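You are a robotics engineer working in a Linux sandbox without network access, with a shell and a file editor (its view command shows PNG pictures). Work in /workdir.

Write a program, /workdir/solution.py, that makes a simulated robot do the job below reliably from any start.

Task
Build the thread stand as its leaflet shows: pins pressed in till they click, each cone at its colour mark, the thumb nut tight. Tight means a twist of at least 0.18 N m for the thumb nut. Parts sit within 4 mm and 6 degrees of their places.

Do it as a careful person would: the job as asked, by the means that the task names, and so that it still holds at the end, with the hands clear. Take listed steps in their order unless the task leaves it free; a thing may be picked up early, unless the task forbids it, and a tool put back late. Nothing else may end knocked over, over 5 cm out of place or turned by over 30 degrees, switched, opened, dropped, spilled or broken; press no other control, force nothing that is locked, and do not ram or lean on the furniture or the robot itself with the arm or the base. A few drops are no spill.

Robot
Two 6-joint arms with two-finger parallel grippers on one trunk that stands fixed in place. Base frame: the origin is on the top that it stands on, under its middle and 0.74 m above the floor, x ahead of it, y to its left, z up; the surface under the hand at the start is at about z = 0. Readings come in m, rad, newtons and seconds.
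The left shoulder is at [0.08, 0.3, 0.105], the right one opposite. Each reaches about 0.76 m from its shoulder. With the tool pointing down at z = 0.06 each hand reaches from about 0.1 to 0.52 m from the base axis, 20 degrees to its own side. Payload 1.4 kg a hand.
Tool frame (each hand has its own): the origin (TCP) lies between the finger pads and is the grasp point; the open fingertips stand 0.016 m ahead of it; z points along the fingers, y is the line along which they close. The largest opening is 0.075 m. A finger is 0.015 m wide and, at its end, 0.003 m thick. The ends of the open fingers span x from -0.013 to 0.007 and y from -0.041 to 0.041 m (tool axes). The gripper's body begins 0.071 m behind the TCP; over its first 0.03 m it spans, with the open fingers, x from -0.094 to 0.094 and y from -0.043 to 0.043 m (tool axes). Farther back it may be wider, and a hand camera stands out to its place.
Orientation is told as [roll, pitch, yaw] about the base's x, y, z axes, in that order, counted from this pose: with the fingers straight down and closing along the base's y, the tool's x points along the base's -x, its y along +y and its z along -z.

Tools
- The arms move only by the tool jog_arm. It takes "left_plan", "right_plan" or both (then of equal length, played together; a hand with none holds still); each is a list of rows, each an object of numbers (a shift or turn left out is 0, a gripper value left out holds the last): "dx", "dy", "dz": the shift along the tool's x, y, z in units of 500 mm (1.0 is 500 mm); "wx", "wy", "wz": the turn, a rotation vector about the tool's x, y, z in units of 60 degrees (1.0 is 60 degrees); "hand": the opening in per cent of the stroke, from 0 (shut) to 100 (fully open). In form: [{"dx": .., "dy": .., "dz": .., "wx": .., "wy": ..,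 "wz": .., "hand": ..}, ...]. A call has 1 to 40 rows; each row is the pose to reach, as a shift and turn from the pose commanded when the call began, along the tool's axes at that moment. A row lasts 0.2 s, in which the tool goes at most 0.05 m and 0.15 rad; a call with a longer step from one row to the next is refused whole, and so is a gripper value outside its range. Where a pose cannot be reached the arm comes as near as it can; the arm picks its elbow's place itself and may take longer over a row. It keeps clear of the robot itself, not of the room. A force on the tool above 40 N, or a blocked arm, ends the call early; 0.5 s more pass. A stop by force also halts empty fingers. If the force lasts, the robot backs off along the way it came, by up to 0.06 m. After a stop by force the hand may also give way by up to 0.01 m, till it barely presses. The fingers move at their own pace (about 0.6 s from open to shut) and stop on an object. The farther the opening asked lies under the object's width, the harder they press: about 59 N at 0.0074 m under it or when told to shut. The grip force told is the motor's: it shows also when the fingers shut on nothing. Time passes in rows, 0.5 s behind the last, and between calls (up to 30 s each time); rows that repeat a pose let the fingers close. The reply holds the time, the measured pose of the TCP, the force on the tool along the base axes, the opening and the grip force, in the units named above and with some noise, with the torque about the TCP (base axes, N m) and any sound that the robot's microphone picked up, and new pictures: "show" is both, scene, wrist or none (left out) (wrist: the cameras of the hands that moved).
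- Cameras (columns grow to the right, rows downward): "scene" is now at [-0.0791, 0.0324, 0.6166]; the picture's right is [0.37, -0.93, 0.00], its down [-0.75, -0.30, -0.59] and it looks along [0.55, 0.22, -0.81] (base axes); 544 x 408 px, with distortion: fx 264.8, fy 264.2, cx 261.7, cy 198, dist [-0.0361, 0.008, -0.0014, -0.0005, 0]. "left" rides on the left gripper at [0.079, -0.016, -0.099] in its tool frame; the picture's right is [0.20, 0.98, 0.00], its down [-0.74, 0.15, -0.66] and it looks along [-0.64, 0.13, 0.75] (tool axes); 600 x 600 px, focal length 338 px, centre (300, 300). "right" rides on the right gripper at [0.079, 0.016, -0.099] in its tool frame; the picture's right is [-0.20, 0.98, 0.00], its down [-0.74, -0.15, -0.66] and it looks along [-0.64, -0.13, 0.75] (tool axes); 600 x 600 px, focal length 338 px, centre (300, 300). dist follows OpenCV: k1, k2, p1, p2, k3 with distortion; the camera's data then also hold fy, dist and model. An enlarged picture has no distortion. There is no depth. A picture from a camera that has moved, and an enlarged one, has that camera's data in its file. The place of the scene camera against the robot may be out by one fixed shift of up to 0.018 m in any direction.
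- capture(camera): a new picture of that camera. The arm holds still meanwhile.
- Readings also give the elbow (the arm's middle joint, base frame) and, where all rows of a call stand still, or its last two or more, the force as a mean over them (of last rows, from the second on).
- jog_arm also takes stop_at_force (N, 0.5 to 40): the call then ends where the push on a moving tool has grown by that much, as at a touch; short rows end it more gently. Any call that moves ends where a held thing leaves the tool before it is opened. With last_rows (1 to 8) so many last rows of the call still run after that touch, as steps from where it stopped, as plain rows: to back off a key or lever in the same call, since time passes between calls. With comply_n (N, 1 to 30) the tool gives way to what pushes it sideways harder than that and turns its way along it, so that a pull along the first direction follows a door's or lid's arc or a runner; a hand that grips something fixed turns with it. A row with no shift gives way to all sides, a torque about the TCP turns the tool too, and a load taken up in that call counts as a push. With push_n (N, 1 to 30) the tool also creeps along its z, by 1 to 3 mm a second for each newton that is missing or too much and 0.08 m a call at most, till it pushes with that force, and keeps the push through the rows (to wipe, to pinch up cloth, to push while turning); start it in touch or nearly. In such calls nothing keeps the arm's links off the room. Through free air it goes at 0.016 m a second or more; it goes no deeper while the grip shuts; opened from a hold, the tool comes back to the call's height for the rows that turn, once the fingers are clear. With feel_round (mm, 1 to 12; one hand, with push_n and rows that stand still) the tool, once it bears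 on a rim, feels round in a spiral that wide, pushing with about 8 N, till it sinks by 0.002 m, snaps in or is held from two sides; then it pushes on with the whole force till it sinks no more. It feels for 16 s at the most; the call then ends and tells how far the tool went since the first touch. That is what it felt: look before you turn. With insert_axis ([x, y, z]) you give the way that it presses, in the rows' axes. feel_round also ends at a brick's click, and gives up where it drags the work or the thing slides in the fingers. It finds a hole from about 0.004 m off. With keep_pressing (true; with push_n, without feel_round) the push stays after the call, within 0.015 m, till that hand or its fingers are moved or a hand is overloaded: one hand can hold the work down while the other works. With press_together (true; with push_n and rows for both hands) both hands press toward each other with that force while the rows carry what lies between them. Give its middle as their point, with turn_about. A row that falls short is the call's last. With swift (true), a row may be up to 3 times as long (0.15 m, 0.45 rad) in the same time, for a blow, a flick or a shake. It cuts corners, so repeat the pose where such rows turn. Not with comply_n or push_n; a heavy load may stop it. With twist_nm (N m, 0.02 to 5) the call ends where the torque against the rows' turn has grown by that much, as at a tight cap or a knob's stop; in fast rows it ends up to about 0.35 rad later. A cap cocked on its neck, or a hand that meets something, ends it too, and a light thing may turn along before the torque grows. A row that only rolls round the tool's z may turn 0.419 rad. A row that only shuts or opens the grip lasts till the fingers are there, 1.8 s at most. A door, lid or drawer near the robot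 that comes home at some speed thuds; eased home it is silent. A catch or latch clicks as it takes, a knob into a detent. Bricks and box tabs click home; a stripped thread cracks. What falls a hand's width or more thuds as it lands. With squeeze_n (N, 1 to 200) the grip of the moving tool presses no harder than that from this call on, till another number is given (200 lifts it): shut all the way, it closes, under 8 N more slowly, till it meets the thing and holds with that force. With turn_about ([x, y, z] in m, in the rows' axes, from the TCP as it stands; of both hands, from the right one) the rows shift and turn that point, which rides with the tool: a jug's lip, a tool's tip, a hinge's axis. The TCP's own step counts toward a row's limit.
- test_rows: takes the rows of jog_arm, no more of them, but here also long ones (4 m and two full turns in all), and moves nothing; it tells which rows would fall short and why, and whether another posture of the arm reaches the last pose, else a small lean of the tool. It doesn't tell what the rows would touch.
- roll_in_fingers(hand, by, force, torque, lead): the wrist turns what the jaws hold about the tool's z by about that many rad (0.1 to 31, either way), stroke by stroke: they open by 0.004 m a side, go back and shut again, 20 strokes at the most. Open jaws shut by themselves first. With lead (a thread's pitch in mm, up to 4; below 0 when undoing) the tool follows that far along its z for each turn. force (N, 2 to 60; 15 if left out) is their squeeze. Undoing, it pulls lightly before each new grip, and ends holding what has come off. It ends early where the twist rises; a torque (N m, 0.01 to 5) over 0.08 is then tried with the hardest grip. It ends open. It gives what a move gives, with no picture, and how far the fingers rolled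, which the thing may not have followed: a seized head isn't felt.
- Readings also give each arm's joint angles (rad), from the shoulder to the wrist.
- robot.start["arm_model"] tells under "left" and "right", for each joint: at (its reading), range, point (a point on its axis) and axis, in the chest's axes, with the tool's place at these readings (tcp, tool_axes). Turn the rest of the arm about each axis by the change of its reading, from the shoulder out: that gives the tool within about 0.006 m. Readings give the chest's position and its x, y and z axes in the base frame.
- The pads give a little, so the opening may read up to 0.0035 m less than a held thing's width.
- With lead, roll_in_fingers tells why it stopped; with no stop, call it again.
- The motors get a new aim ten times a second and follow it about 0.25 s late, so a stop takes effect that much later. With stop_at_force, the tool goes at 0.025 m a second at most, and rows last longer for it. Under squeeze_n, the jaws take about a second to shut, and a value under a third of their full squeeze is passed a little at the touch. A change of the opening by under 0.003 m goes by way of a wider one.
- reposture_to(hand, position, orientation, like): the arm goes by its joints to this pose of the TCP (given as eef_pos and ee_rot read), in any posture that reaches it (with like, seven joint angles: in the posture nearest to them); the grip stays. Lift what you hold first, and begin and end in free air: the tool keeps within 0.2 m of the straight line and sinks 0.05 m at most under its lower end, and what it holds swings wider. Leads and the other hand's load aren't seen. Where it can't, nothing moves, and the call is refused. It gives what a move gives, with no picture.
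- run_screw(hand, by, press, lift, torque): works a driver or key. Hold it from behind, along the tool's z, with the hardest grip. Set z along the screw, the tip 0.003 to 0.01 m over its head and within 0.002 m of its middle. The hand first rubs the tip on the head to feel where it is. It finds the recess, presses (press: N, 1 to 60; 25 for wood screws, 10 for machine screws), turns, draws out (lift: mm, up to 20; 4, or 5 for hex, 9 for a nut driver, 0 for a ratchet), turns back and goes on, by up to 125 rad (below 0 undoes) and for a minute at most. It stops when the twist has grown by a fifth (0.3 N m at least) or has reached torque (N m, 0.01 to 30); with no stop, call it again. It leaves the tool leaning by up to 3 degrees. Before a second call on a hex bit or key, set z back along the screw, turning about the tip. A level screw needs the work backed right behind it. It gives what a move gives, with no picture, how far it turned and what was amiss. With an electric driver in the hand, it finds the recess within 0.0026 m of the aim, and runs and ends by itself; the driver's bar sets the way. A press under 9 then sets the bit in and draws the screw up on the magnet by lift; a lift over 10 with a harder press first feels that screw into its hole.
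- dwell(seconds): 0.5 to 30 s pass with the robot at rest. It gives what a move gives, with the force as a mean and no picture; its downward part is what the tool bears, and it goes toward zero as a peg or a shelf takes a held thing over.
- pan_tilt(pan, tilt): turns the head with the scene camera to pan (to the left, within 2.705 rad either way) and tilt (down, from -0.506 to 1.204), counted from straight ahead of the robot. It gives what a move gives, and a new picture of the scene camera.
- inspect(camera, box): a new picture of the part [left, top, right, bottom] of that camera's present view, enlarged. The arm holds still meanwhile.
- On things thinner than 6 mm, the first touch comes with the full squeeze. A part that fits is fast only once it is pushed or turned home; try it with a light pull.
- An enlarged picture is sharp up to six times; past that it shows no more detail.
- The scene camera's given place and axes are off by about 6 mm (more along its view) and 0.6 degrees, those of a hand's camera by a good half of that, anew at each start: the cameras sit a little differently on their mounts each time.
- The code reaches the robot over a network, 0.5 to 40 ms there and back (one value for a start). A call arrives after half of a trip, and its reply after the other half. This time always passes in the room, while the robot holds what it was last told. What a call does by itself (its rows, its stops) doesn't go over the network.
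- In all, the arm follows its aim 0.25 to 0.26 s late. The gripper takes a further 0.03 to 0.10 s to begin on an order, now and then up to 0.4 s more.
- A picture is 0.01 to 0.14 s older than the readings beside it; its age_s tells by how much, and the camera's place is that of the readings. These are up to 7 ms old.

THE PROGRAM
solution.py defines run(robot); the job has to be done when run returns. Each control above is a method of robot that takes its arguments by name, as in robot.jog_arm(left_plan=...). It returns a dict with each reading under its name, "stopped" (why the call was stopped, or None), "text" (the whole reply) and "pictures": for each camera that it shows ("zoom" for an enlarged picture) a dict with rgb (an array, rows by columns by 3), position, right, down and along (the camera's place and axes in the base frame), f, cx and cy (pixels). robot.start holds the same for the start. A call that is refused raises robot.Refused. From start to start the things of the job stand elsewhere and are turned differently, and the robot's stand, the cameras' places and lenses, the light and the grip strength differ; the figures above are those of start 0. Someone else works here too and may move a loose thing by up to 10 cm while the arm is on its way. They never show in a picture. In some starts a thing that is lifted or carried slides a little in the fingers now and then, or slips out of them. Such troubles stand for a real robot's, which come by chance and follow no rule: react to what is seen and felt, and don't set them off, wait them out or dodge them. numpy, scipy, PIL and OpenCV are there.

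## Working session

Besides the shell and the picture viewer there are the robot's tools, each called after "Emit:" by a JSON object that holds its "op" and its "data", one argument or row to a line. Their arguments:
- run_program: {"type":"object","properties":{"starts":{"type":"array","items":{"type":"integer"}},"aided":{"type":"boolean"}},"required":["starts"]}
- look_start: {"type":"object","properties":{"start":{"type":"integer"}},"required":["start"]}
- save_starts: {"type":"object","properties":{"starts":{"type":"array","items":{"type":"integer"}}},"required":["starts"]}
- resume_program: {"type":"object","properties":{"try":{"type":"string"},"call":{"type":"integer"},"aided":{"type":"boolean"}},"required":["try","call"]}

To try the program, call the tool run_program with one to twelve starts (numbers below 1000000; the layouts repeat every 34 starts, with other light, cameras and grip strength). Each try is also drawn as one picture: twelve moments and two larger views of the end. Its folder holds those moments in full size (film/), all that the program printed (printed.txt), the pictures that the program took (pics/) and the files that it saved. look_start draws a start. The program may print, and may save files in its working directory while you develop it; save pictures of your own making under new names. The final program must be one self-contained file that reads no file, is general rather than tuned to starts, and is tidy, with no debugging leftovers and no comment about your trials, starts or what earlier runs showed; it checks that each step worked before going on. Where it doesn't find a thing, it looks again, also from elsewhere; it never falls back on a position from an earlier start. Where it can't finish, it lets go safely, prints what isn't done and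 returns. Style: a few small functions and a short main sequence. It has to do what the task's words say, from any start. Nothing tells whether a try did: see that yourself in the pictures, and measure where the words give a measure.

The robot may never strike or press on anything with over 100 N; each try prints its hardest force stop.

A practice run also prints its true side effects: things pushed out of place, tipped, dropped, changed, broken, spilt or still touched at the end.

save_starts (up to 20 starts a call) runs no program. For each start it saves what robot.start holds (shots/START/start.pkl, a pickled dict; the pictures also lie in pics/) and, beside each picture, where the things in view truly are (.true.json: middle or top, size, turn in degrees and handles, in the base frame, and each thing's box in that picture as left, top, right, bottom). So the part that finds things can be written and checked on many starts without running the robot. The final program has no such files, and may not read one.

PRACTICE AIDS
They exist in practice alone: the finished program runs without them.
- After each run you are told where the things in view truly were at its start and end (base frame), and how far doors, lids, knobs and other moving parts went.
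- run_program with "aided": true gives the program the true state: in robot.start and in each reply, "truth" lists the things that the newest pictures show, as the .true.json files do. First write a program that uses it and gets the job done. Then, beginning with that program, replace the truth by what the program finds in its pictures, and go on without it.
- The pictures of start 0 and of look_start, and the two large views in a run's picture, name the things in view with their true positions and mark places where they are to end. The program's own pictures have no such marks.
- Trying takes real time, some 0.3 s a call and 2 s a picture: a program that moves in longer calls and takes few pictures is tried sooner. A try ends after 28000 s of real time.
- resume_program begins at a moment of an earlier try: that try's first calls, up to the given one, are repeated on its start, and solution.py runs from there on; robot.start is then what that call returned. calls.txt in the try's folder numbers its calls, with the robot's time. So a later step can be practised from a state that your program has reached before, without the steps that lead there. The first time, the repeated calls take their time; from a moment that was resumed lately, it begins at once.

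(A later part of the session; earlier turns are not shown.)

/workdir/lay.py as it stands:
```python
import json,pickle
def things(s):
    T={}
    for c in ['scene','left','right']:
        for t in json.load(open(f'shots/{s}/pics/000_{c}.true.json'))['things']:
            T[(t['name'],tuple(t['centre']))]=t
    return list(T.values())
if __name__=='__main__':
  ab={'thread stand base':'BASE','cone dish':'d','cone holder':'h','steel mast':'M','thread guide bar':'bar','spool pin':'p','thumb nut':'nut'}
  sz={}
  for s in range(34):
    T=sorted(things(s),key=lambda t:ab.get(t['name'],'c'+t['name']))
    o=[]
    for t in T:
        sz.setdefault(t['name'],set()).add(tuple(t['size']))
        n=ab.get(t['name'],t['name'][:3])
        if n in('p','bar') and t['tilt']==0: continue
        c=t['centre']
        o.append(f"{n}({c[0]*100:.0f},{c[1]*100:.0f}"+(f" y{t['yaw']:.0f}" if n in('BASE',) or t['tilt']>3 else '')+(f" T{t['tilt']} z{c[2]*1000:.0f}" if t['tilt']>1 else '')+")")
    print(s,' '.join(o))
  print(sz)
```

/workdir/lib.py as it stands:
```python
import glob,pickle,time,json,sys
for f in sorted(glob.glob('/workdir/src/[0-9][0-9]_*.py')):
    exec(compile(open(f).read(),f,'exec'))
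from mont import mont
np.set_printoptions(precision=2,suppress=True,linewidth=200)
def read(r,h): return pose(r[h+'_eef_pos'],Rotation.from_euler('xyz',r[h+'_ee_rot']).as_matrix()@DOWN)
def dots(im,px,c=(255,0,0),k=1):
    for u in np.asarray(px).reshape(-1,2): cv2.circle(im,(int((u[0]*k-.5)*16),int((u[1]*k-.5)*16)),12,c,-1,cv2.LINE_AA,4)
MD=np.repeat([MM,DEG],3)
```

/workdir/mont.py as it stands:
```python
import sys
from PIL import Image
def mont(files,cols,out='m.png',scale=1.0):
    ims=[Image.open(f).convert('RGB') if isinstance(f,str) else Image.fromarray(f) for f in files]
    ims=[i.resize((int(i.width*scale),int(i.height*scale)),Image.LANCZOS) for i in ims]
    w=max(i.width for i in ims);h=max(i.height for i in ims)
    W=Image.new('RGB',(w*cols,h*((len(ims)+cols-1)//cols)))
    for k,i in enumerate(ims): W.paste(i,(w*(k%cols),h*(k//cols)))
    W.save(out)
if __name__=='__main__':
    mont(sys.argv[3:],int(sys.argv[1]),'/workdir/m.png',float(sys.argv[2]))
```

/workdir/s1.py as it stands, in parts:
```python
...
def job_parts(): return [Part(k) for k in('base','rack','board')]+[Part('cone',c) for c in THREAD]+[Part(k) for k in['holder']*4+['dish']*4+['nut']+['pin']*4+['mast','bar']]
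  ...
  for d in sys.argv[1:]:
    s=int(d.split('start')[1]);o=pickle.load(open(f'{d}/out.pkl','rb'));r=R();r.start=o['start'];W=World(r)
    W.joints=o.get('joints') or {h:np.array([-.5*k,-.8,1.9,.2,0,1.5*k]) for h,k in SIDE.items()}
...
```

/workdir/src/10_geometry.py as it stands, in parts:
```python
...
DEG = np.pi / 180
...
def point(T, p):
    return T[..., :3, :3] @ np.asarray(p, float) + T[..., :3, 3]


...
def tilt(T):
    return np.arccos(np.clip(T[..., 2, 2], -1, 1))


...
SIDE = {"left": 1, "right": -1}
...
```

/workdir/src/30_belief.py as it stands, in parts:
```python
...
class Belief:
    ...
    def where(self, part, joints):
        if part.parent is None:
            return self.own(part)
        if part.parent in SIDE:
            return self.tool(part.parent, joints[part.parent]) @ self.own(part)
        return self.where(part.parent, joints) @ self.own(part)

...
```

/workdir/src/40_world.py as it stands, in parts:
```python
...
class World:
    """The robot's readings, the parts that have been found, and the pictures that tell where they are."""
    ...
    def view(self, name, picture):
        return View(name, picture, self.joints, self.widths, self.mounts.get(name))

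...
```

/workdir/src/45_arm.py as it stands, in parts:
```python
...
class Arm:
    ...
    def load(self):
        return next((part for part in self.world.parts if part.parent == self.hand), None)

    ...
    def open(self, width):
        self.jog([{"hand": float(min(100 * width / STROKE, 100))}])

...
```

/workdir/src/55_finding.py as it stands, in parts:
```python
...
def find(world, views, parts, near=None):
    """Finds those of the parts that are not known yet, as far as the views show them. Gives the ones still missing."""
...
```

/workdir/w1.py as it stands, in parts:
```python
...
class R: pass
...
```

Emit:
{"op": "run_program", "data": {
  "starts": [0,1,8,9,11,14,16,20,21,23,25,32],
  "aided": true
}}

```text
start 0: the program ran to its end; ended at 21 s after 18 calls; force stops 0; side effects: none; picture: runs/012_start0/film.png
truly, at the start (base frame, m): thread stand base middle [0.319, 0.2, 0.018], turned -9.0 degrees; cone dish middle [0.251, 0.696, 0.019], turned 56.0 degrees; cone holder middle [0.178, -0.144, 0.02], turned -128.0 degrees; cone dish middle [0.082, 0.531, 0.007], turned -60.0 degrees; cone holder middle [0.251, -0.241, 0.02], turned -165.0 degrees; green thread cone middle [0.378, 0.693, 0.067], turned -146.0 degrees; cone dish middle [0.192, 0.348, 0.007], turned 28.0 degrees; cone holder middle [0.503, -0.23, 0.02], turned 134.0 degrees; cone dish middle [0.294, 0.578, 0.019], turned 50.0 degrees; cone holder middle [0.454, -0.081, 0.036], turned -148.0 degrees; blue thread cone middle [0.468, 0.375, 0.021], turned 173.0 degrees; steel mast middle [0.48, -0.155, 0.117], turned -90.0 degrees; thread guide bar middle [0.37, 0.032, 0.028], turned 0.0 degrees; spool pin middle [0.405, -0.02, 0.052], turned 90.0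 degrees; spool pin middle [0.405, -0.07, 0.052], turned 90.0 degrees; spool pin middle [0.405, -0.12, 0.052], turned 90.0 degrees
truly, at the end (base frame, m): thread stand base middle [0.319, 0.2, 0.018], turned -9.0 degrees; cone holder middle [0.178, -0.144, 0.02], turned -128.0 degrees; yellow thread cone middle [0.427, 0.572, 0.067], turned 10.0 degrees; cone holder middle [0.251, -0.241, 0.02], turned -165.0 degrees; green thread cone middle [0.378, 0.693, 0.067], turned -146.0 degrees; cone holder middle [0.503, -0.23, 0.02], turned 134.0 degrees; red thread cone middle [0.523, 0.738, 0.055], turned -171.0 degrees; cone holder middle [0.454, -0.081, 0.036], turned -148.0 degrees; blue thread cone middle [0.468, 0.375, 0.021], turned 173.0 degrees; steel mast middle [0.48, -0.155, 0.117], turned -90.0 degrees; thread guide bar middle [0.37, 0.032, 0.028], turned 0.0 degrees; spool pin middle [0.405, -0.02, 0.052], turned 90.0 degrees; spool pin middle [0.405, -0.07, 0.052], turned 90.0 degrees; spool pin middle [0.405, -0.12, 0.052], turned 90.0 degrees; spool pin middle [0.405, -0.17, 0.052], turned 90.0 degrees; folded yellow t-shirt middle [0.595, -0.07, 0.651], turned -89.0 degrees

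start 1: the program ran to its end; ended at 21 s after 18 calls; force stops 0; side effects: none; picture: runs/012_start1/film.png
truly, at the start (base frame, m): thread stand base middle [0.315, 0.148, 0.018], turned -178.0 degrees; cone dish middle [0.16, 0.43, 0.007], turned 145.0 degrees; cone holder middle [0.192, -0.223, 0.02], turned -152.0 degrees; yellow thread cone middle [0.458, 0.38, 0.067], turned 90.0 degrees; cone dish middle [0.298, 0.392, 0.019], turned -22.0 degrees; cone holder middle [0.221, -0.098, 0.02], turned 145.0 degrees; green thread cone middle [0.291, 0.549, 0.055], turned 4.0 degrees; cone dish middle [0.381, 0.511, 0.016], turned 126.0 degrees; cone holder middle [0.469, -0.442, 0.02], turned 38.0 degrees; red thread cone middle [0.458, 0.468, 0.067], turned 90.0 degrees; cone dish middle [0.302, 0.293, 0.019], turned 111.0 degrees; blue thread cone middle [0.448, 0.307, 0.067], turned -95.0 degrees; steel mast middle [0.48, -0.355, 0.117], turned -90.0 degrees; thread guide bar middle [0.37, -0.168, 0.028], turned 0.0 degrees; spool pin middle [0.405, -0.22, 0.052], turned 90.0 degrees; spool pin middle [0.405, -0.27, 0.052], turned 90.0 degrees
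truly, at the end (base frame, m): thread stand base middle [0.315, 0.148, 0.018], turned -178.0 degrees; cone holder middle [0.192, -0.223, 0.02], turned -152.0 degrees; yellow thread cone middle [0.458, 0.38, 0.067], turned 90.0 degrees; cone dish middle [0.298, 0.392, 0.019], turned -22.0 degrees; cone holder middle [0.221, -0.098, 0.02], turned 145.0 degrees; cone dish middle [0.381, 0.511, 0.016], turned 126.0 degrees; cone holder middle [0.469, -0.442, 0.02], turned 38.0 degrees; red thread cone middle [0.458, 0.468, 0.067], turned 90.0 degrees; cone dish middle [0.302, 0.293, 0.019], turned 111.0 degrees; cone holder middle [0.293, -0.457, 0.015], turned -167.0 degrees; blue thread cone middle [0.448, 0.307, 0.067], turned -95.0 degrees; steel mast middle [0.48, -0.355, 0.117], turned -90.0 degrees; thread guide bar middle [0.37, -0.168, 0.028], turned 0.0 degrees; spool pin middle [0.405, -0.22, 0.052], turned 90.0 degrees; spool pin middle [0.405, -0.27, 0.052], turned 90.0 degrees; spool pin middle [0.405, -0.32, 0.052], turned 90.0 degrees

start 8: the program ran to its end; ended at 22 s after 18 calls; force stops 0; side effects: none; picture: runs/012_start8/film.png
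truly, at the start (base frame, m): thread stand base middle [0.438, -0.263, 0.018], turned -86.0 degrees; cone dish middle [0.146, -0.022, 0.007], turned 81.0 degrees; cone holder middle [0.329, -0.611, 0.036], turned 48.0 degrees; yellow thread cone middle [0.429, 0.087, 0.067], turned -36.0 degrees; cone dish middle [0.187, 0.114, 0.007], turned 111.0 degrees; cone holder middle [0.187, -0.344, 0.02], turned 116.0 degrees; green thread cone middle [0.332, 0.198, 0.067], turned 4.0 degrees; cone dish middle [0.22, -0.275, 0.007], turned -3.0 degrees; cone holder middle [0.192, -0.684, 0.02], turned -69.0 degrees; red thread cone middle [0.485, 0.284, 0.034], turned 167.0 degrees; cone dish middle [0.174, 0.232, 0.007], turned -43.0 degrees; cone holder middle [0.398, -0.738, 0.02], turned -102.0 degrees; blue thread cone middle [0.463, -0.121, 0.04], turned -13.0 degrees; steel mast middle [0.48, -0.655, 0.117], turned -90.0 degrees; thread guide bar middle [0.37, -0.468, 0.028], turned 0.0 degrees; spool pin middle [0.405, -0.52, 0.052], turned 90.0 degrees
truly, at the end (base frame, m): thread stand base middle [0.438, -0.263, 0.018], turned -86.0 degrees; cone dish middle [0.146, -0.022, 0.007], turned 81.0 degrees; cone holder middle [0.329, -0.611, 0.036], turned 48.0 degrees; yellow thread cone middle [0.429, 0.087, 0.067], turned -36.0 degrees; cone dish middle [0.187, 0.114, 0.007], turned 111.0 degrees; cone holder middle [0.187, -0.344, 0.02], turned 116.0 degrees; green thread cone middle [0.332, 0.198, 0.067], turned 4.0 degrees; cone dish middle [0.22, -0.275, 0.007], turned -3.0 degrees; cone holder middle [0.192, -0.684, 0.02], turned -69.0 degrees; red thread cone middle [0.485, 0.284, 0.034], turned 167.0 degrees; cone dish middle [0.174, 0.232, 0.007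], turned -43.0 degrees; cone holder middle [0.398, -0.738, 0.02], turned -102.0 degrees; blue thread cone middle [0.463, -0.121, 0.04], turned -13.0 degrees; steel mast middle [0.48, -0.655, 0.117], turned -90.0 degrees; thread guide bar middle [0.37, -0.468, 0.028], turned 0.0 degrees; spool pin middle [0.405, -0.52, 0.052], turned 90.0 degrees

start 9: the program ran to its end; ended at 21 s after 18 calls; force stops 0; side effects: none; picture: runs/012_start9/film.png
truly, at the start (base frame, m): thread stand base middle [0.255, 0.032, 0.018], turned -4.0 degrees; cone dish middle [0.188, 0.164, 0.007], turned 11.0 degrees; cone holder middle [0.505, -0.314, 0.036], turned -43.0 degrees; yellow thread cone middle [0.422, 0.284, 0.067], turned -57.0 degrees; cone dish middle [0.235, 0.265, 0.017], turned -28.0 degrees; cone holder middle [0.245, -0.552, 0.02], turned 87.0 degrees; green thread cone middle [0.315, 0.443, 0.055], turned -52.0 degrees; cone dish middle [0.219, -0.099, 0.007], turned -39.0 degrees; cone holder middle [0.207, -0.181, 0.02], turned -101.0 degrees; red thread cone middle [0.556, 0.495, 0.023], turned 172.0 degrees; cone dish middle [0.368, 0.192, 0.019], turned 90.0 degrees; cone holder middle [0.166, -0.255, 0.02], turned 27.0 degrees; blue thread cone middle [0.458, 0.192, 0.067], turned 90.0 degrees; steel mast middle [0.48, -0.455, 0.117], turned -90.0 degrees; thread guide bar middle [0.37, -0.268, 0.028], turned 0.0 degrees; spool pin middle [0.405, -0.32, 0.052], turned 90.0 degrees
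truly, at the end (base frame, m): thread stand base middle [0.255, 0.032, 0.018], turned -4.0 degrees; cone dish middle [0.188, 0.164, 0.007], turned 11.0 degrees; cone holder middle [0.505, -0.314, 0.036], turned -43.0 degrees; yellow thread cone middle [0.422, 0.284, 0.067], turned -57.0 degrees; cone dish middle [0.235, 0.265, 0.017], turned -28.0 degrees; cone holder middle [0.245, -0.552, 0.02], turned 87.0 degrees; green thread cone middle [0.315, 0.443, 0.055], turned -52.0 degrees; cone dish middle [0.219, -0.099, 0.007], turned -39.0 degrees; cone holder middle [0.207, -0.181, 0.02], turned -101.0 degrees; red thread cone middle [0.556, 0.495, 0.023], turned 172.0 degrees; cone dish middle [0.368, 0.192, 0.019], turned 90.0 degrees; cone holder middle [0.166, -0.255, 0.02], turned 27.0 degrees; blue thread cone middle [0.458, 0.192, 0.067], turned 90.0 degrees; steel mast middle [0.48, -0.455, 0.117], turned -90.0 degrees; thread guide bar middle [0.37, -0.268, 0.028], turned 0.0 degrees; spool pin middle [0.405, -0.32, 0.052], turned 90.0 degrees

start 11: the program ran to its end; ended at 20 s after 18 calls; force stops 0; side effects: none; picture: runs/012_start11/film.png
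truly, at the start (base frame, m): thread stand base middle [0.252, 0.109, 0.018], turned 6.0 degrees; cone dish middle [0.12, 0.433, 0.007], turned 117.0 degrees; cone holder middle [0.297, -0.345, 0.02], turned -6.0 degrees; yellow thread cone middle [0.458, 0.48, 0.067], turned 90.0 degrees; cone dish middle [0.23, 0.254, 0.007], turned -120.0 degrees; cone holder middle [0.202, -0.14, 0.026], turned 49.0 degrees; green thread cone middle [0.289, 0.722, 0.022], turned 175.0 degrees; cone dish middle [0.451, 0.666, 0.007], turned 95.0 degrees; cone holder middle [0.454, -0.02, 0.02], turned -90.0 degrees; red thread cone middle [0.491, 0.549, 0.067], turned -166.0 degrees; cone dish middle [0.187, 0.644, 0.007], turned -78.0 degrees; cone holder middle [0.237, -0.243, 0.036], turned 145.0 degrees; blue thread cone middle [0.458, 0.392, 0.067], turned 90.0 degrees; steel mast middle [0.48, -0.255, 0.117], turned -90.0 degrees; thread guide bar middle [0.37, -0.068, 0.028], turned 0.0 degrees; spool pin middle [0.405, -0.12, 0.052], turned 90.0 degrees
truly, at the end (base frame, m): thread stand base middle [0.252, 0.109, 0.018], turned 6.0 degrees; cone dish middle [0.12, 0.433, 0.007], turned 117.0 degrees; cone holder middle [0.297, -0.345, 0.02], turned -6.0 degrees; yellow thread cone middle [0.458, 0.48, 0.067], turned 90.0 degrees; cone dish middle [0.23, 0.254, 0.007], turned -120.0 degrees; cone holder middle [0.202, -0.14, 0.026], turned 49.0 degrees; green thread cone middle [0.289, 0.722, 0.022], turned 175.0 degrees; cone dish middle [0.451, 0.666, 0.007], turned 95.0 degrees; cone holder middle [0.454, -0.02, 0.02], turned -90.0 degrees; red thread cone middle [0.491, 0.549, 0.067], turned -166.0 degrees; cone dish middle [0.187, 0.644, 0.007], turned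 -78.0 degrees; cone holder middle [0.237, -0.243, 0.036], turned 145.0 degrees; blue thread cone middle [0.458, 0.392, 0.067], turned 90.0 degrees; steel mast middle [0.48, -0.255, 0.117], turned -90.0 degrees; thread guide bar middle [0.37, -0.068, 0.028], turned 0.0 degrees; spool pin middle [0.405, -0.12, 0.052], turned 90.0 degrees

start 14: the program ran to its end; ended at 21 s after 18 calls; force stops 0; side effects: none; picture: runs/012_start14/film.png
truly, at the start (base frame, m): thread stand base middle [0.348, 0.058, 0.018], turned -91.0 degrees; cone dish middle [0.138, 0.519, 0.007], turned 62.0 degrees; cone holder middle [0.183, -0.22, 0.02], turned 166.0 degrees; yellow thread cone middle [0.482, 0.377, 0.067], turned 144.0 degrees; cone dish middle [0.21, 0.14, 0.007], turned 115.0 degrees; cone holder middle [0.366, -0.44, 0.02], turned 74.0 degrees; cone dish middle [0.176, -0.006, 0.007], turned 61.0 degrees; cone holder middle [0.266, -0.465, 0.02], turned 116.0 degrees; red thread cone middle [0.467, 0.58, 0.031], turned -11.0 degrees; cone dish middle [0.276, 0.332, 0.019], turned -100.0 degrees; cone holder middle [0.186, -0.384, 0.02], turned -160.0 degrees; blue thread cone middle [0.51, 0.165, 0.022], turned -174.0 degrees; steel mast middle [0.48, -0.355, 0.117], turned -90.0 degrees; thread guide bar middle [0.37, -0.168, 0.028], turned 0.0 degrees; spool pin middle [0.405, -0.22, 0.052], turned 90.0 degrees; spool pin middle [0.405, -0.27, 0.052], turned 90.0 degrees
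truly, at the end (base frame, m): thread stand base middle [0.348, 0.058, 0.018], turned -91.0 degrees; cone holder middle [0.183, -0.22, 0.02], turned 166.0 degrees; yellow thread cone middle [0.482, 0.377, 0.067], turned 144.0 degrees; cone dish middle [0.21, 0.14, 0.007], turned 115.0 degrees; cone holder middle [0.366, -0.44, 0.02], turned 74.0 degrees; green thread cone middle [0.361, 0.497, 0.067], turned 3.0 degrees; cone dish middle [0.176, -0.006, 0.007], turned 61.0 degrees; cone holder middle [0.266, -0.465, 0.02], turned 116.0 degrees; red thread cone middle [0.467, 0.58, 0.031], turned -11.0 degrees; cone dish middle [0.276, 0.332, 0.019], turned -100.0 degrees; cone holder middle [0.186, -0.384, 0.02], turned -160.0 degrees; blue thread cone middle [0.51, 0.165, 0.022], turned -174.0 degrees; steel mast middle [0.48, -0.355, 0.117], turned -90.0 degrees; thread guide bar middle [0.37, -0.168, 0.028], turned 0.0 degrees; spool pin middle [0.405, -0.22, 0.052], turned 90.0 degrees; spool pin middle [0.405, -0.27, 0.052], turned 90.0 degrees

start 16: the program ran to its end; ended at 21 s after 18 calls; force stops 0; side effects: none; picture: runs/012_start16/film.png
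truly, at the start (base frame, m): thread stand base middle [0.337, 0.046, 0.018], turned -83.0 degrees; cone dish middle [0.114, 0.456, 0.007], turned 117.0 degrees; cone holder middle [0.459, -0.02, 0.02], turned -145.0 degrees; yellow thread cone middle [0.467, 0.369, 0.067], turned 68.0 degrees; cone dish middle [0.204, 0.113, 0.007], turned 103.0 degrees; cone holder middle [0.299, -0.331, 0.036], turned -175.0 degrees; green thread cone middle [0.412, 0.539, 0.055], turned 38.0 degrees; cone dish middle [0.236, 0.374, 0.017], turned -146.0 degrees; red thread cone middle [0.491, 0.464, 0.067], turned -180.0 degrees; cone dish middle [0.28, 0.583, 0.007], turned 144.0 degrees; cone holder middle [0.172, -0.195, 0.015], turned 60.0 degrees; blue thread cone middle [0.476, 0.289, 0.067], turned 32.0 degrees; steel mast middle [0.48, -0.355, 0.117], turned -90.0 degrees; thread guide bar middle [0.37, -0.168, 0.028], turned 0.0 degrees; spool pin middle [0.405, -0.22, 0.052], turned 90.0 degrees; spool pin middle [0.405, -0.27, 0.052], turned 90.0 degrees
truly, at the end (base frame, m): thread stand base middle [0.337, 0.046, 0.018], turned -83.0 degrees; cone holder middle [0.459, -0.02, 0.02], turned -145.0 degrees; yellow thread cone middle [0.467, 0.369, 0.067], turned 68.0 degrees; cone dish middle [0.204, 0.113, 0.007], turned 103.0 degrees; cone holder middle [0.299, -0.331, 0.036], turned -175.0 degrees; green thread cone middle [0.412, 0.539, 0.055], turned 38.0 degrees; cone holder middle [0.238, -0.462, 0.015], turned -178.0 degrees; red thread cone middle [0.491, 0.464, 0.067], turned -180.0 degrees; cone holder middle [0.172, -0.195, 0.015], turned 60.0 degrees; blue thread cone middle [0.476, 0.289, 0.067], turned 32.0 degrees; steel mast middle [0.48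, -0.355, 0.117], turned -90.0 degrees; thread guide bar middle [0.37, -0.168, 0.028], turned 0.0 degrees; spool pin middle [0.405, -0.22, 0.052], turned 90.0 degrees; spool pin middle [0.405, -0.27, 0.052], turned 90.0 degrees; spool pin middle [0.405, -0.32, 0.052], turned 90.0 degrees; spool pin middle [0.405, -0.37, 0.052], turned 90.0 degrees

start 20: the program ran to its end; ended at 20 s after 18 calls; force stops 0; side effects: none; picture: runs/012_start20/film.png
truly, at the start (base frame, m): thread stand base middle [0.36, 0.255, 0.018], turned -90.0 degrees; cone dish middle [0.117, 0.484, 0.007], turned -148.0 degrees; cone holder middle [0.203, 0.114, 0.02], turned 99.0 degrees; yellow thread cone middle [0.486, 0.591, 0.067], turned 21.0 degrees; cone dish middle [0.221, 0.31, 0.007], turned 13.0 degrees; cone holder middle [0.336, -0.131, 0.036], turned 80.0 degrees; green thread cone middle [0.368, 0.668, 0.067], turned 90.0 degrees; cone dish middle [0.324, 0.766, 0.007], turned 50.0 degrees; cone holder middle [0.395, -0.233, 0.02], turned -145.0 degrees; red thread cone middle [0.486, 0.782, 0.033], turned -17.0 degrees; cone dish middle [0.237, 0.402, 0.007], turned -161.0 degrees; cone holder middle [0.478, 0.116, 0.02], turned -73.0 degrees; blue thread cone middle [0.465, 0.353, 0.022], turned -167.0 degrees; steel mast middle [0.48, -0.155, 0.117], turned -90.0 degrees; thread guide bar middle [0.37, 0.032, 0.028], turned 0.0 degrees; spool pin middle [0.405, -0.02, 0.052], turned 90.0 degrees
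truly, at the end (base frame, m): thread stand base middle [0.36, 0.255, 0.018], turned -90.0 degrees; cone holder middle [0.203, 0.114, 0.02], turned 99.0 degrees; yellow thread cone middle [0.486, 0.591, 0.067], turned 21.0 degrees; cone dish middle [0.221, 0.31, 0.007], turned 13.0 degrees; cone holder middle [0.336, -0.131, 0.036], turned 80.0 degrees; green thread cone middle [0.368, 0.668, 0.067], turned 90.0 degrees; cone holder middle [0.395, -0.233, 0.02], turned -145.0 degrees; red thread cone middle [0.486, 0.782, 0.033], turned -17.0 degrees; cone holder middle [0.478, 0.116, 0.02], turned -73.0 degrees; blue thread cone middle [0.465, 0.353, 0.022], turned -167.0 degrees; steel mast middle [0.48, -0.155, 0.117], turned -90.0 degrees; thread guide bar middle [0.37, 0.032, 0.028], turned 0.0 degrees; spool pin middle [0.405, -0.02, 0.052], turned 90.0 degrees; spool pin middle [0.405, -0.07, 0.052], turned 90.0 degrees; spool pin middle [0.405, -0.12, 0.052], turned 90.0 degrees; spool pin middle [0.405, -0.17, 0.052], turned 90.0 degrees

start 21: the program ran to its end; ended at 21 s after 18 calls; force stops 0; side effects: none; picture: runs/012_start21/film.png
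truly, at the start (base frame, m): thread stand base middle [0.305, 0.052, 0.018], turned -178.0 degrees; cone dish middle [0.274, 0.66, 0.007], turned 109.0 degrees; cone holder middle [0.293, -0.122, 0.036], turned -156.0 degrees; yellow thread cone middle [0.572, 0.459, 0.032], turned -98.0 degrees; cone dish middle [0.228, 0.29, 0.007], turned 75.0 degrees; cone holder middle [0.333, -0.349, 0.02], turned -34.0 degrees; green thread cone middle [0.299, 0.575, 0.067], turned -5.0 degrees; cone dish middle [0.106, 0.531, 0.007], turned -32.0 degrees; cone holder middle [0.516, -0.359, 0.015], turned 24.0 degrees; cone dish middle [0.22, 0.187, 0.007], turned 83.0 degrees; cone holder middle [0.362, -0.272, 0.036], turned 105.0 degrees; blue thread cone middle [0.458, 0.392, 0.067], turned 90.0 degrees; steel mast middle [0.48, -0.255, 0.117], turned -90.0 degrees; thread guide bar middle [0.37, -0.068, 0.028], turned 0.0 degrees; spool pin middle [0.405, -0.12, 0.052], turned 90.0 degrees; spool pin middle [0.405, -0.17, 0.052], turned 90.0 degrees
truly, at the end (base frame, m): thread stand base middle [0.305, 0.052, 0.018], turned -178.0 degrees; cone holder middle [0.293, -0.122, 0.036], turned -156.0 degrees; cone dish middle [0.228, 0.29, 0.007], turned 75.0 degrees; cone holder middle [0.333, -0.349, 0.02], turned -34.0 degrees; cone holder middle [0.516, -0.359, 0.015], turned 24.0 degrees; cone dish middle [0.22, 0.187, 0.007], turned 83.0 degrees; cone holder middle [0.362, -0.272, 0.036], turned 105.0 degrees; blue thread cone middle [0.458, 0.392, 0.067], turned 90.0 degrees; steel mast middle [0.48, -0.255, 0.117], turned -90.0 degrees; thread guide bar middle [0.37, -0.068, 0.028], turned 0.0 degrees; spool pin middle [0.405, -0.12, 0.052], turned 90.0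 degrees; spool pin middle [0.405, -0.17, 0.052], turned 90.0 degrees; spool pin middle [0.405, -0.22, 0.052], turned 90.0 degrees; spool pin middle [0.405, -0.27, 0.052], turned 90.0 degrees; thumb nut middle [0.403, 0.466, 0.02], turned 87.0 degrees; folded yellow t-shirt middle [0.595, -0.17, 0.651], turned -89.0 degrees

start 23: the program ran to its end; ended at 22 s after 18 calls; force stops 0; side effects: none; picture: runs/012_start23/film.png
truly, at the start (base frame, m): thread stand base middle [0.353, -0.244, 0.018], turned -99.0 degrees; cone dish middle [0.39, 0.252, 0.007], turned -111.0 degrees; cone holder middle [0.196, -0.468, 0.02], turned 97.0 degrees; yellow thread cone middle [0.481, 0.093, 0.067], turned 147.0 degrees; cone dish middle [0.137, 0.001, 0.007], turned -105.0 degrees; cone holder middle [0.258, -0.518, 0.036], turned -81.0 degrees; green thread cone middle [0.368, 0.168, 0.067], turned 90.0 degrees; cone dish middle [0.162, -0.101, 0.007], turned 112.0 degrees; cone holder middle [0.147, -0.667, 0.015], turned -85.0 degrees; red thread cone middle [0.479, 0.233, 0.055], turned -15.0 degrees; cone dish middle [0.207, 0.09, 0.007], turned 98.0 degrees; cone holder middle [0.338, -0.737, 0.02], turned -17.0 degrees; blue thread cone middle [0.46, 0.005, 0.067], turned 162.0 degrees; steel mast middle [0.48, -0.655, 0.117], turned -90.0 degrees; thread guide bar middle [0.37, -0.468, 0.028], turned 0.0 degrees; spool pin middle [0.405, -0.52, 0.052], turned 90.0 degrees
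truly, at the end (base frame, m): thread stand base middle [0.353, -0.244, 0.018], turned -99.0 degrees; cone dish middle [0.39, 0.252, 0.007], turned -111.0 degrees; cone holder middle [0.196, -0.468, 0.02], turned 97.0 degrees; yellow thread cone middle [0.481, 0.093, 0.067], turned 147.0 degrees; cone dish middle [0.137, 0.001, 0.007], turned -105.0 degrees; cone holder middle [0.258, -0.518, 0.036], turned -81.0 degrees; green thread cone middle [0.368, 0.168, 0.067], turned 90.0 degrees; cone dish middle [0.162, -0.101, 0.007], turned 112.0 degrees; cone holder middle [0.147, -0.667, 0.015], turned -85.0 degrees; red thread cone middle [0.479, 0.233, 0.055], turned -15.0 degrees; cone dish middle [0.207, 0.09, 0.007], turned 98.0 degrees; cone holder middle [0.338, -0.737, 0.02], turned -17.0 degrees; blue thread cone middle [0.46, 0.005, 0.067], turned 162.0 degrees; steel mast middle [0.48, -0.655, 0.117], turned -90.0 degrees; thread guide bar middle [0.37, -0.468, 0.028], turned 0.0 degrees; spool pin middle [0.405, -0.52, 0.052], turned 90.0 degrees

start 25: the program ran to its end; ended at 21 s after 18 calls; force stops 0; side effects: none; picture: runs/012_start25/film.png
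truly, at the start (base frame, m): thread stand base middle [0.32, 0.112, 0.018], turned 8.0 degrees; cone dish middle [0.124, 0.529, 0.007], turned -40.0 degrees; cone holder middle [0.315, -0.144, 0.036], turned -144.0 degrees; yellow thread cone middle [0.458, 0.48, 0.067], turned 90.0 degrees; cone holder middle [0.216, -0.009, 0.02], turned 78.0 degrees; green thread cone middle [0.306, 0.689, 0.021], turned 168.0 degrees; cone dish middle [0.423, 0.313, 0.007], turned -8.0 degrees; cone holder middle [0.325, -0.347, 0.015], turned -8.0 degrees; red thread cone middle [0.358, 0.701, 0.022], turned -7.0 degrees; cone dish middle [0.368, 0.392, 0.019], turned 90.0 degrees; cone holder middle [0.476, -0.207, 0.036], turned 2.0 degrees; blue thread cone middle [0.474, 0.399, 0.067], turned 30.0 degrees; steel mast middle [0.48, -0.255, 0.117], turned -90.0 degrees; thread guide bar middle [0.37, -0.068, 0.028], turned 0.0 degrees; spool pin middle [0.405, -0.12, 0.052], turned 90.0 degrees; spool pin middle [0.405, -0.17, 0.052], turned 90.0 degrees
truly, at the end (base frame, m): thread stand base middle [0.32, 0.112, 0.018], turned 8.0 degrees; cone holder middle [0.315, -0.144, 0.036], turned -144.0 degrees; yellow thread cone middle [0.458, 0.48, 0.067], turned 90.0 degrees; cone holder middle [0.216, -0.009, 0.02], turned 78.0 degrees; cone dish middle [0.423, 0.313, 0.007], turned -8.0 degrees; cone holder middle [0.325, -0.347, 0.015], turned -8.0 degrees; cone dish middle [0.368, 0.392, 0.019], turned 90.0 degrees; cone holder middle [0.476, -0.207, 0.036], turned 2.0 degrees; blue thread cone middle [0.474, 0.399, 0.067], turned 30.0 degrees; steel mast middle [0.48, -0.255, 0.117], turned -90.0 degrees; thread guide bar middle [0.37, -0.068, 0.028], turned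 0.0 degrees; spool pin middle [0.405, -0.12, 0.052], turned 90.0 degrees; spool pin middle [0.405, -0.17, 0.052], turned 90.0 degrees; spool pin middle [0.405, -0.22, 0.052], turned 90.0 degrees; spool pin middle [0.405, -0.27, 0.052], turned 90.0 degrees; folded yellow t-shirt middle [0.595, -0.17, 0.651], turned -89.0 degrees

start 32: the program ran to its end; ended at 21 s after 18 calls; force stops 0; side effects: none; picture: runs/012_start32/film.png
truly, at the start (base frame, m): thread stand base middle [0.36, 0.155, 0.018], turned -90.0 degrees; cone dish middle [0.143, 0.424, 0.007], turned 85.0 degrees; cone holder middle [0.197, 0.138, 0.02], turned -80.0 degrees; yellow thread cone middle [0.475, 0.496, 0.067], turned -9.0 degrees; cone dish middle [0.076, 0.539, 0.007], turned 89.0 degrees; cone holder middle [0.332, -0.25, 0.036], turned -107.0 degrees; green thread cone middle [0.396, 0.541, 0.067], turned 1.0 degrees; cone dish middle [0.368, 0.655, 0.007], turned -156.0 degrees; cone holder middle [0.477, -0.202, 0.036], turned -167.0 degrees; red thread cone middle [0.552, 0.681, 0.022], turned 177.0 degrees; cone dish middle [0.166, 0.336, 0.007], turned 131.0 degrees; cone holder middle [0.296, -0.319, 0.02], turned 161.0 degrees; blue thread cone middle [0.48, 0.281, 0.022], turned 180.0 degrees; steel mast middle [0.48, -0.255, 0.117], turned -90.0 degrees; thread guide bar middle [0.37, -0.068, 0.028], turned 0.0 degrees; spool pin middle [0.405, -0.12, 0.052], turned 90.0 degrees
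truly, at the end (base frame, m): thread stand base middle [0.36, 0.155, 0.018], turned -90.0 degrees; cone dish middle [0.143, 0.424, 0.007], turned 85.0 degrees; cone holder middle [0.197, 0.138, 0.02], turned -80.0 degrees; yellow thread cone middle [0.475, 0.496, 0.067], turned -9.0 degrees; cone dish middle [0.076, 0.539, 0.007], turned 89.0 degrees; cone holder middle [0.332, -0.25, 0.036], turned -107.0 degrees; green thread cone middle [0.396, 0.541, 0.067], turned 1.0 degrees; cone dish middle [0.368, 0.655, 0.007], turned -156.0 degrees; cone holder middle [0.477, -0.202, 0.036], turned -167.0 degrees; red thread cone middle [0.552, 0.681, 0.022], turned 177.0 degrees; cone dish middle [0.166, 0.336, 0.007], turned 131.0 degrees; cone holder middle [0.296, -0.319, 0.02], turned 161.0 degrees; blue thread cone middle [0.48, 0.281, 0.022], turned 180.0 degrees; steel mast middle [0.48, -0.255, 0.117], turned -90.0 degrees; thread guide bar middle [0.37, -0.068, 0.028], turned 0.0 degrees; spool pin middle [0.405, -0.12, 0.052], turned 90.0 degrees
```

```bash
cd /workdir && export OMP_NUM_THREADS=1 OPENBLAS_NUM_THREADS=1; ls -d runs/012_* | xargs -P2 -n3 python3 s1.py; python3 - <<'E'
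import pickle,glob
for d in sorted(glob.glob('runs/012_*')):
    T=pickle.load(open(d+'/out.pkl','rb'))['truth']
    print(d[14:],[(t['name'][:14],t['centre'],t['tilt'] if 'nut' in t['name'] else t['size']) for t in T if not any(k in t['name'] for k in('cone','pin','mast','bar','base','board','folded'))])
E
```

```text
0 29s MISSING ['green cone']  rack(37,-7 T0?) board(37,58 T0?) pin(41,-17 T0/0 e47) yellow cone(43,57 T1?) red cone(51,73 T115?) blue cone(46,38 T91/94 e12) dish(25,70 T179/0 e4) dish(58,10 T175/0 e459) nut(36,57 T90?)
14 29s MISSING []  rack(38,-27 T0?) board(37,38 T0?) pin(41,-32 T0/0 e51) pin(41,-37 T1/0 e101) green cone(36,49 T0?) red cone(47,58 T83/83 e4) blue cone(52,17 T93/94 e16) nut(38,36 T1?)
1 27s MISSING []  rack(38,-29 T0?) board(38,37 T0?) pin(41,-34 T1/0 e66) pin(41,-39 T1/0 e115) holder(30,-47 T99/0 e174) dish(39,50 T22/22 e15) nut(39,38 T1?)
16 33s MISSING ['dish']  rack(38,-27 T0?) board(38,38 T0?) pin(42,-32 T1/0 e52) pin(42,-37 T0/0 e101) red cone(52,47 T0/0 e31) holder(18,-19 T102/100 e13) holder(25,-46 T98/0 e138) nut(38,38 T1?) dish(25,37 T24/24 e11)
11 29s MISSING ['green cone']  rack(37,-18 T0?) board(37,47 T0?) pin(40,-18 T1/0 e57) pin(40,-23 T0/0 e107) pin(40,-28 T1/0 e157) holder(19,-14 T174/30 e10) dish(52,4 T44/0 e365) nut(36,50 T1?)
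20 36s MISSING ['red cone', 'dish']  rack(37,-7 T0?) board(37,58 T0?) pin(41,-7 T0/0 e51) pin(41,-12 T1/0 e101) pin(41,-17 T1/0 e151) blue cone(47,36 T99/94 e4) dish(52,8 T43/0 e378) nut(35,58 T113?)
21 28s MISSING []  rack(37,-16 T0?) board(37,49 T0?) pin(41,-21 T0/0 e42) pin(41,-26 T1/0 e92) red cone(45,60 T1?) holder(51,-35 T100/100 e13) nut(39,47 T89?) yellow cone(58,47 T82/82 e18)
32 33s MISSING ['dish', 'dish', 'dish']  rack(37,-16 T0?) board(37,49 T0?) pin(40,-16 T0/0 e43) pin(40,-21 T0/0 e93) pin(40,-26 T0/0 e143) red cone(55,68 T94/93 e6) blue cone(47,29 T92/94 e11) nut(33,51 T0?)
23 28s MISSING []  rack(37,-56 T0?) board(37,9 T0?) pin(41,-56 T0/0 e42) pin(41,-61 T0/0 e92) pin(41,-66 T0/0 e142) holder(15,-66 T100/100 e9) nut(34,6 T119?)
8 30s MISSING []  rack(37,-57 T0?) board(37,8 T0?) pin(41,-57 T0/0 e46) pin(41,-62 T1/0 e96) pin(41,-67 T0/0 e146) red cone(50,30 T74/79 e30) blue cone(47,-11 T95/94 e12) nut(37,9 T0?)
25 32s MISSING ['green cone', 'red cone']  rack(37,-17 T0?) board(37,48 T0?) pin(40,-22 T0/0 e48) pin(40,-27 T1/0 e98) holder(32,-34 T98/100 e7) dish(19,40 T1/0 e140) nut(33,49 T0?)
9 27s MISSING []  rack(37,-37 T0?) board(37,28 T0?) pin(40,-37 T1/0 e46) pin(40,-42 T1/0 e96) pin(40,-47 T1/0 e146) red cone(56,50 T93/92 e8) dish(23,27 T25/25 e5) nut(36,26 T0?)
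0 []
1 []
11 []
14 []
16 []
20 []
21 []
23 []
25 []
32 []
8 []
9 []
```

```bash
cd /workdir && cat > s2.py <<'E'
from lib import *
ims=[]
for a in sys.argv[2:]:
    s,k=a.split(':');d=sorted(glob.glob(f'runs/008_start{s}')+glob.glob(f'runs/010_start{s}')+glob.glob(f'runs/012_start{s}'))[-1];o=pickle.load(open(d+'/out.pkl','rb'));T=[p for p in o['tiles'] if 'dist' not in p]
    ims+=[T[int(c)]['rgb'] for c in k]
mont(ims,int(sys.argv[1]))
E
python3 s2.py 4 0:01 32:01 25:01 20:01 11:01 16:01
```

```text
(no output)
```

View /workdir/m.png

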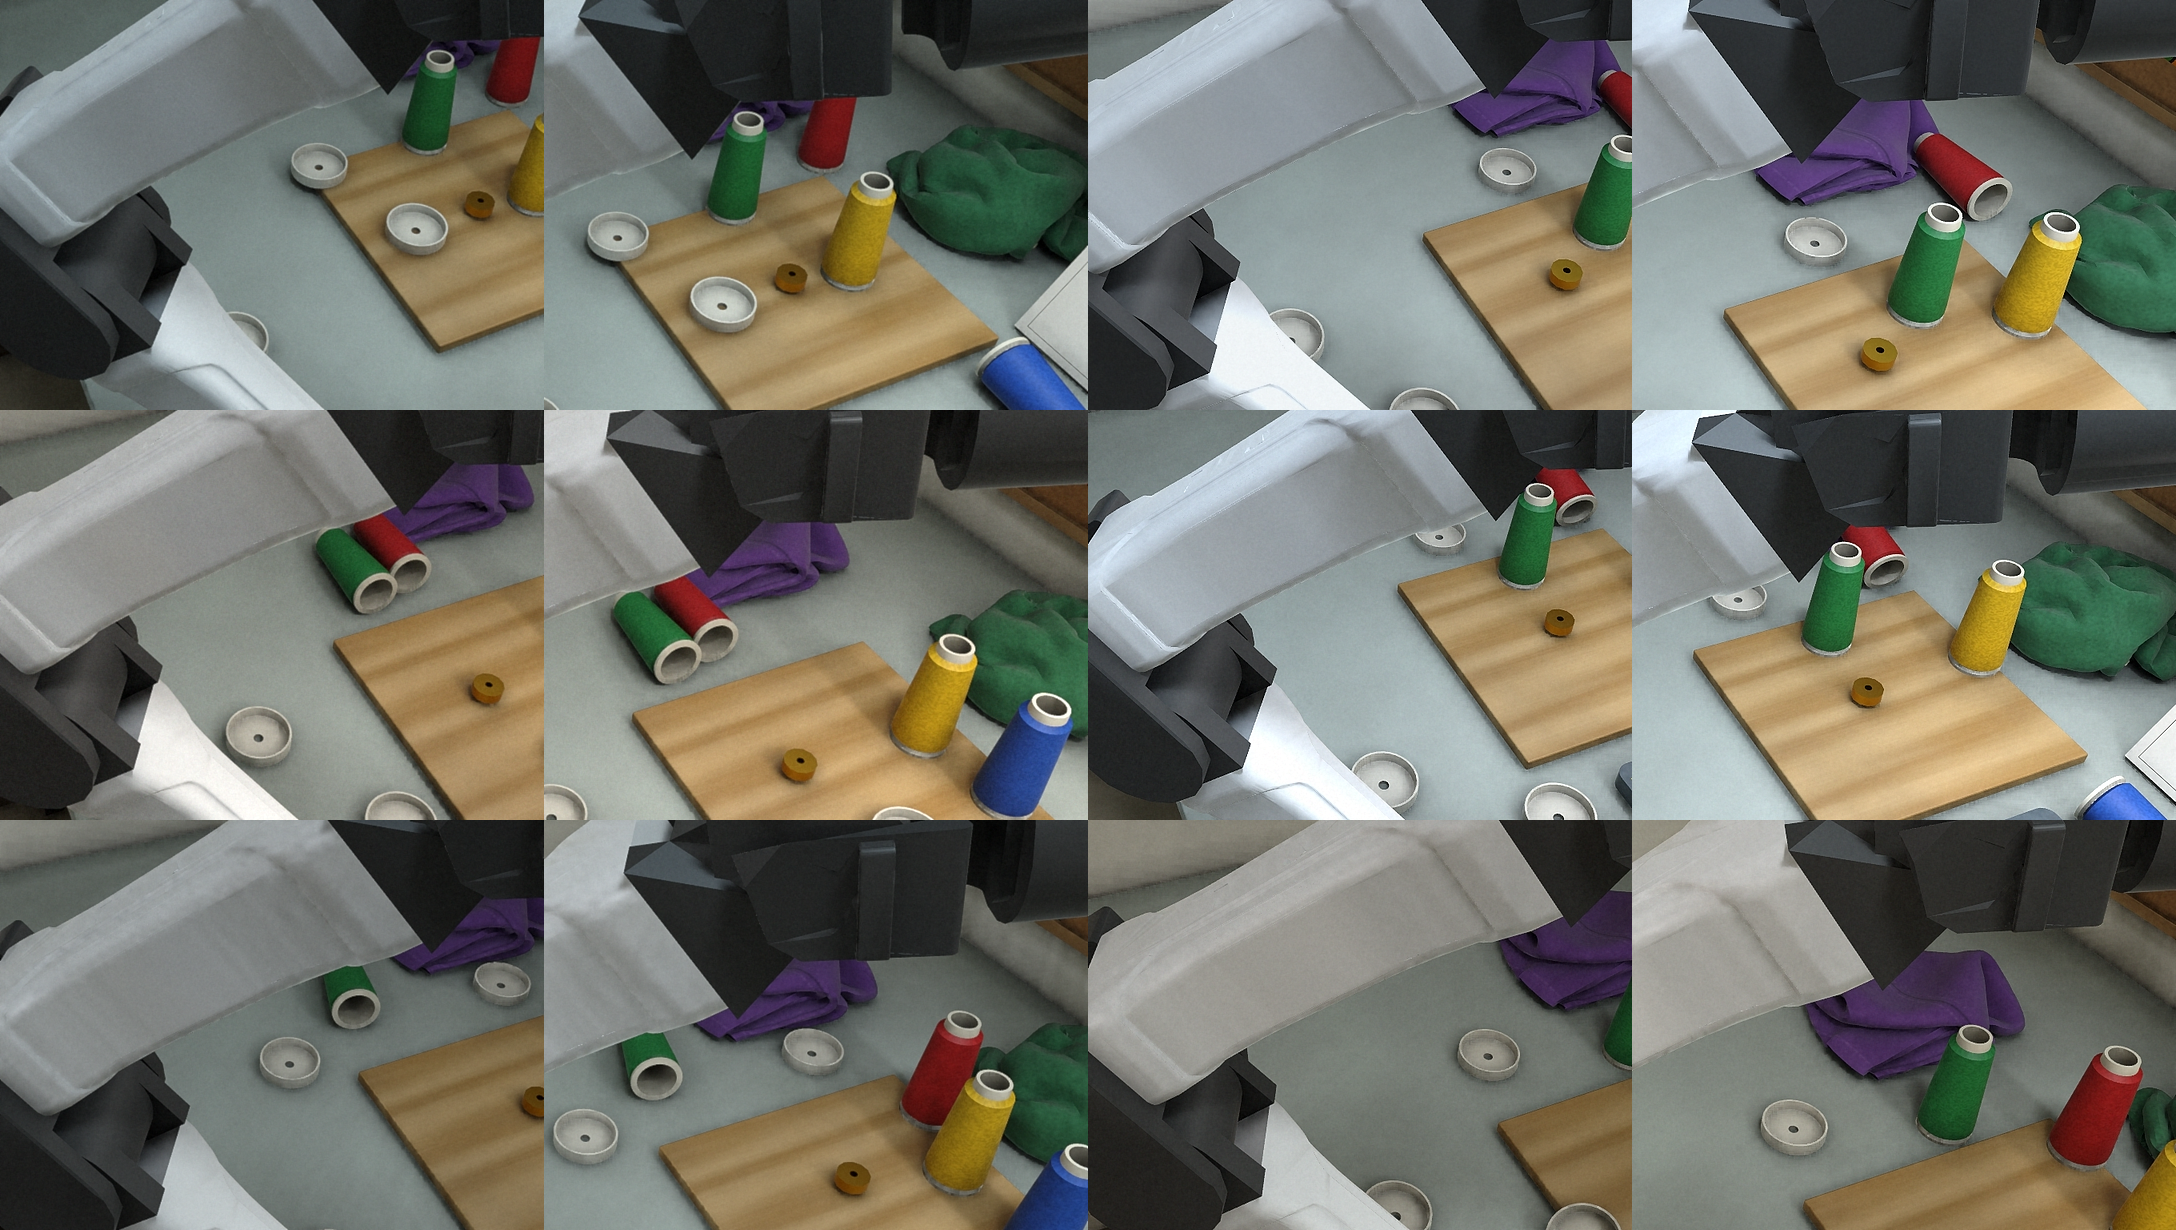

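```bash
cd /workdir && ls runs/012_start0/film | tr '\n' ' '; cat > s3.py <<'E'
from s1 import *
import lib
s=sys.argv[1];d=sorted(glob.glob(f'runs/008_start{s}')+glob.glob(f'runs/01[02]_start{s}'))[-1] if s.isdigit() else s
o=pickle.load(open(f'{d}/out.pkl','rb'));r=R();r.start=o['start'];W=World(r);W.joints=o.get('joints') or {h:np.array([-.5*k,-.8,1.9,.2,0,1.5*k]) for h,k in SIDE.items()}
V=[W.view('scene',p) for p in o['tiles'] if 'dist' not in p];P=job_parts();find(W,V,P[:3])
j=lib.judged
def jj(W,v,p,T):
    m,F=j(W,v,p,T)
    if m>.3: print(f'  v{V.index(v)} {p.name} from',(point(T,p.middle)*1e3).round(),round(tilt(T)/DEG),'->',(point(F,p.middle)*1e3).round(),round(tilt(F)/DEG),round(m,2))
    return m,F
lib.judged=jj
for n in sys.argv[2:]: find(W,V,[p for p in P if n in p.name]);print(n,[(point(W.where(p),p.middle)*1e3).round() for p in W.parts if n in p.name])
E
export OMP_NUM_THREADS=1 OPENBLAS_NUM_THREADS=1; python3 s3.py 0 green nut; python3 s3.py 25 green;  python3 mont.py 2 .6 runs/012_start0/film/*end*
```

```text
00_0s.png 01_7s.png 02_7s.png 03_14s.png 04_16s.png 05_16s.png 06_17s.png 07_17s.png 08_19s.png 09_21s.png 10_21s.png 11_21s.png   v1 green cone from [377. 692.  35.] 94 -> [382. 699.  46.] 79 0.41
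  v1 green cone from [377. 696.  35.] 94 -> [381. 698.  43.] 110 0.54
  v0 green cone from [377. 692.  35.] 94 -> [382. 699.  47.] 81 0.38
  v0 green cone from [377. 696.  35.] 94 -> [384. 702.  47.] 105 0.51
  v0 green cone from [373. 687.  35.] 94 -> [379. 696.  49.] 80 0.4
  v0 green cone from [368. 683.  35.] 94 -> [372. 687.  45.] 106 0.43
  v0 green cone from [368. 687.  35.] 94 -> [368. 683.  40.] 116 0.56
  v1 green cone from [373. 687.  35.] 94 -> [380. 697.  47.] 78 0.39
  v1 green cone from [373. 687.  35.] 94 -> [374. 689.  45.] 112 0.48
  v1 green cone from [368. 687.  35.] 94 -> [371. 686.  46.] 114 0.48
  v1 green cone from [578. 573.  23.] 94 -> [579. 573.  22.] 102 0.34
  v3 green cone from [570. 577.  23.] 94 -> [573. 578.  23.] 96 0.31
green []
  v1 nut from [363. 577.  26.] 90 -> [362. 577.  28.] 88 0.91
  v1 nut from [363. 581.  26.] 90 -> [363. 579.  27.] 90 0.87
  v1 nut from [363. 581.  26.] 90 -> [363. 581.  27.] 112 0.87
  v1 nut from [368. 586.  20.] 0 -> [369. 584.  20.] 2 0.79
  v1 nut from [490. 653.  26.] 90 -> [491. 654.  28.] 92 0.62
  v1 nut from [490. 649.  26.] 90 -> [491. 649.  29.] 87 0.58
  v1 nut from [490. 653.  26.] 90 -> [490. 653.  28.] 97 0.6
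  v1 nut from [492. 646.  20.] 0 -> [493. 645.  19.] 1 0.46
  v1 nut from [506. 668.  14.] 90 -> [506. 668.  13.] 90 0.56
  v1 nut from [490. 650.  26.] 90 -> [492. 649.  29.] 87 0.58
  v1 nut from [506. 668.  14.] 90 -> [507. 669.  13.] 97 0.48
  v1 nut from [508. 662.   8.] 0 -> [505. 656.   7.] 2 0.46
  v3 nut from [490. 664.  26.] 90 -> [490. 665.  27.] 94 0.62
  v3 nut from [506. 676.  14.] 90 -> [507. 676.  14.] 87 0.51
  v3 nut from [506. 680.  14.] 90 -> [507. 679.  13.] 97 0.44
  v3 nut from [512. 678.   8.] 0 -> [506. 669.   7.] 1 0.35
  v3 nut from [478. 648.  26.] 90 -> [485. 654.  35.] 84 0.61
  v3 nut from [474. 648.  26.] 90 -> [482. 656.  36.] 96 0.59
  v3 nut from [478. 648.  26.] 90 -> [483. 653.  31.] 84 0.64
  v3 nut from [488. 654.  20.] 0 -> [493. 655.  20.] 1 0.41
  v0 nut from [478. 641.  26.] 90 -> [477. 638.  25.] 87 0.56
  v0 nut from [478. 645.  26.] 90 -> [478. 645.  26.] 95 0.6
  v0 nut from [474. 641.  26.] 90 -> [473. 640.  26.] 94 0.51
  v0 nut from [488. 642.  20.] 0 -> [489. 641.  20.] 1 0.32
  v3 nut from [415. 584.  26.] 90 -> [415. 585.  27.] 90 0.5
  v3 nut from [415. 588.  26.] 90 -> [413. 589.  26.] 90 0.48
  v3 nut from [415. 588.  26.] 90 -> [412. 587.  22.] 86 0.6
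  v3 nut from [420. 578.  20.] 0 -> [416. 578.  19.] 1 0.41
  v3 nut from [470. 648.  26.] 90 -> [475. 651.  32.] 94 0.61
  v3 nut from [470. 648.  26.] 90 -> [471. 647.  27.] 94 0.6
  v3 nut from [454. 624.  26.] 90 -> [456. 626.  29.] 87 0.49
  v1 nut from [415. 589.  26.] 90 -> [416. 592.  26.] 95 0.57
  v1 nut from [415. 589.  26.] 90 -> [418. 589.  26.] 89 0.61
  v1 nut from [419. 589.  26.] 90 -> [418. 587.  26.] 94 0.59
  v1 nut from [420. 586.  20.] 0 -> [417. 580.  19.] 0 0.4
  v1 nut from [362. 577.  28.] 88 -> [361. 576.  29.] 89 0.88
nut [array([361., 576.,  30.])]
  v0 green cone from [305. 679.  23.] 94 -> [298. 686.  26.] 94 0.44
  v0 green cone from [305. 675.  23.] 94 -> [298. 685.  25.] 96 0.44
  v1 green cone from [305. 679.  23.] 94 -> [298. 686.  28.] 92 0.44
  v1 green cone from [305. 679.  23.] 94 -> [298. 686.  26.] 94 0.45
  v3 green cone from [638. 463.  23.] 94 -> [636. 460.  23.] 89 0.32
green []Traceback (most recent call last):
  File "/workdir/mont.py", line 11, in <module>
    mont(sys.argv[3:],int(sys.argv[1]),'/workdir/m.png',float(sys.argv[2]))
    ~~~~^^^^^^^^^^^^^^^^^^^^^^^^^^^^^^^^^^^^^^^^^^^^^^^^^^^^^^^^^^^^^^^^^^^
  File "/workdir/mont.py", line 4, in mont
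    ims=[Image.open(f).convert('RGB') if isinstance(f,str) else Image.fromarray(f) for f in files]
         ~~~~~~~~~~^^^
    fp = builtins.open(filename, "rb")
FileNotFoundError: [Errno 2] No such file or directory: 'runs/012_start0/film/*end*'
```

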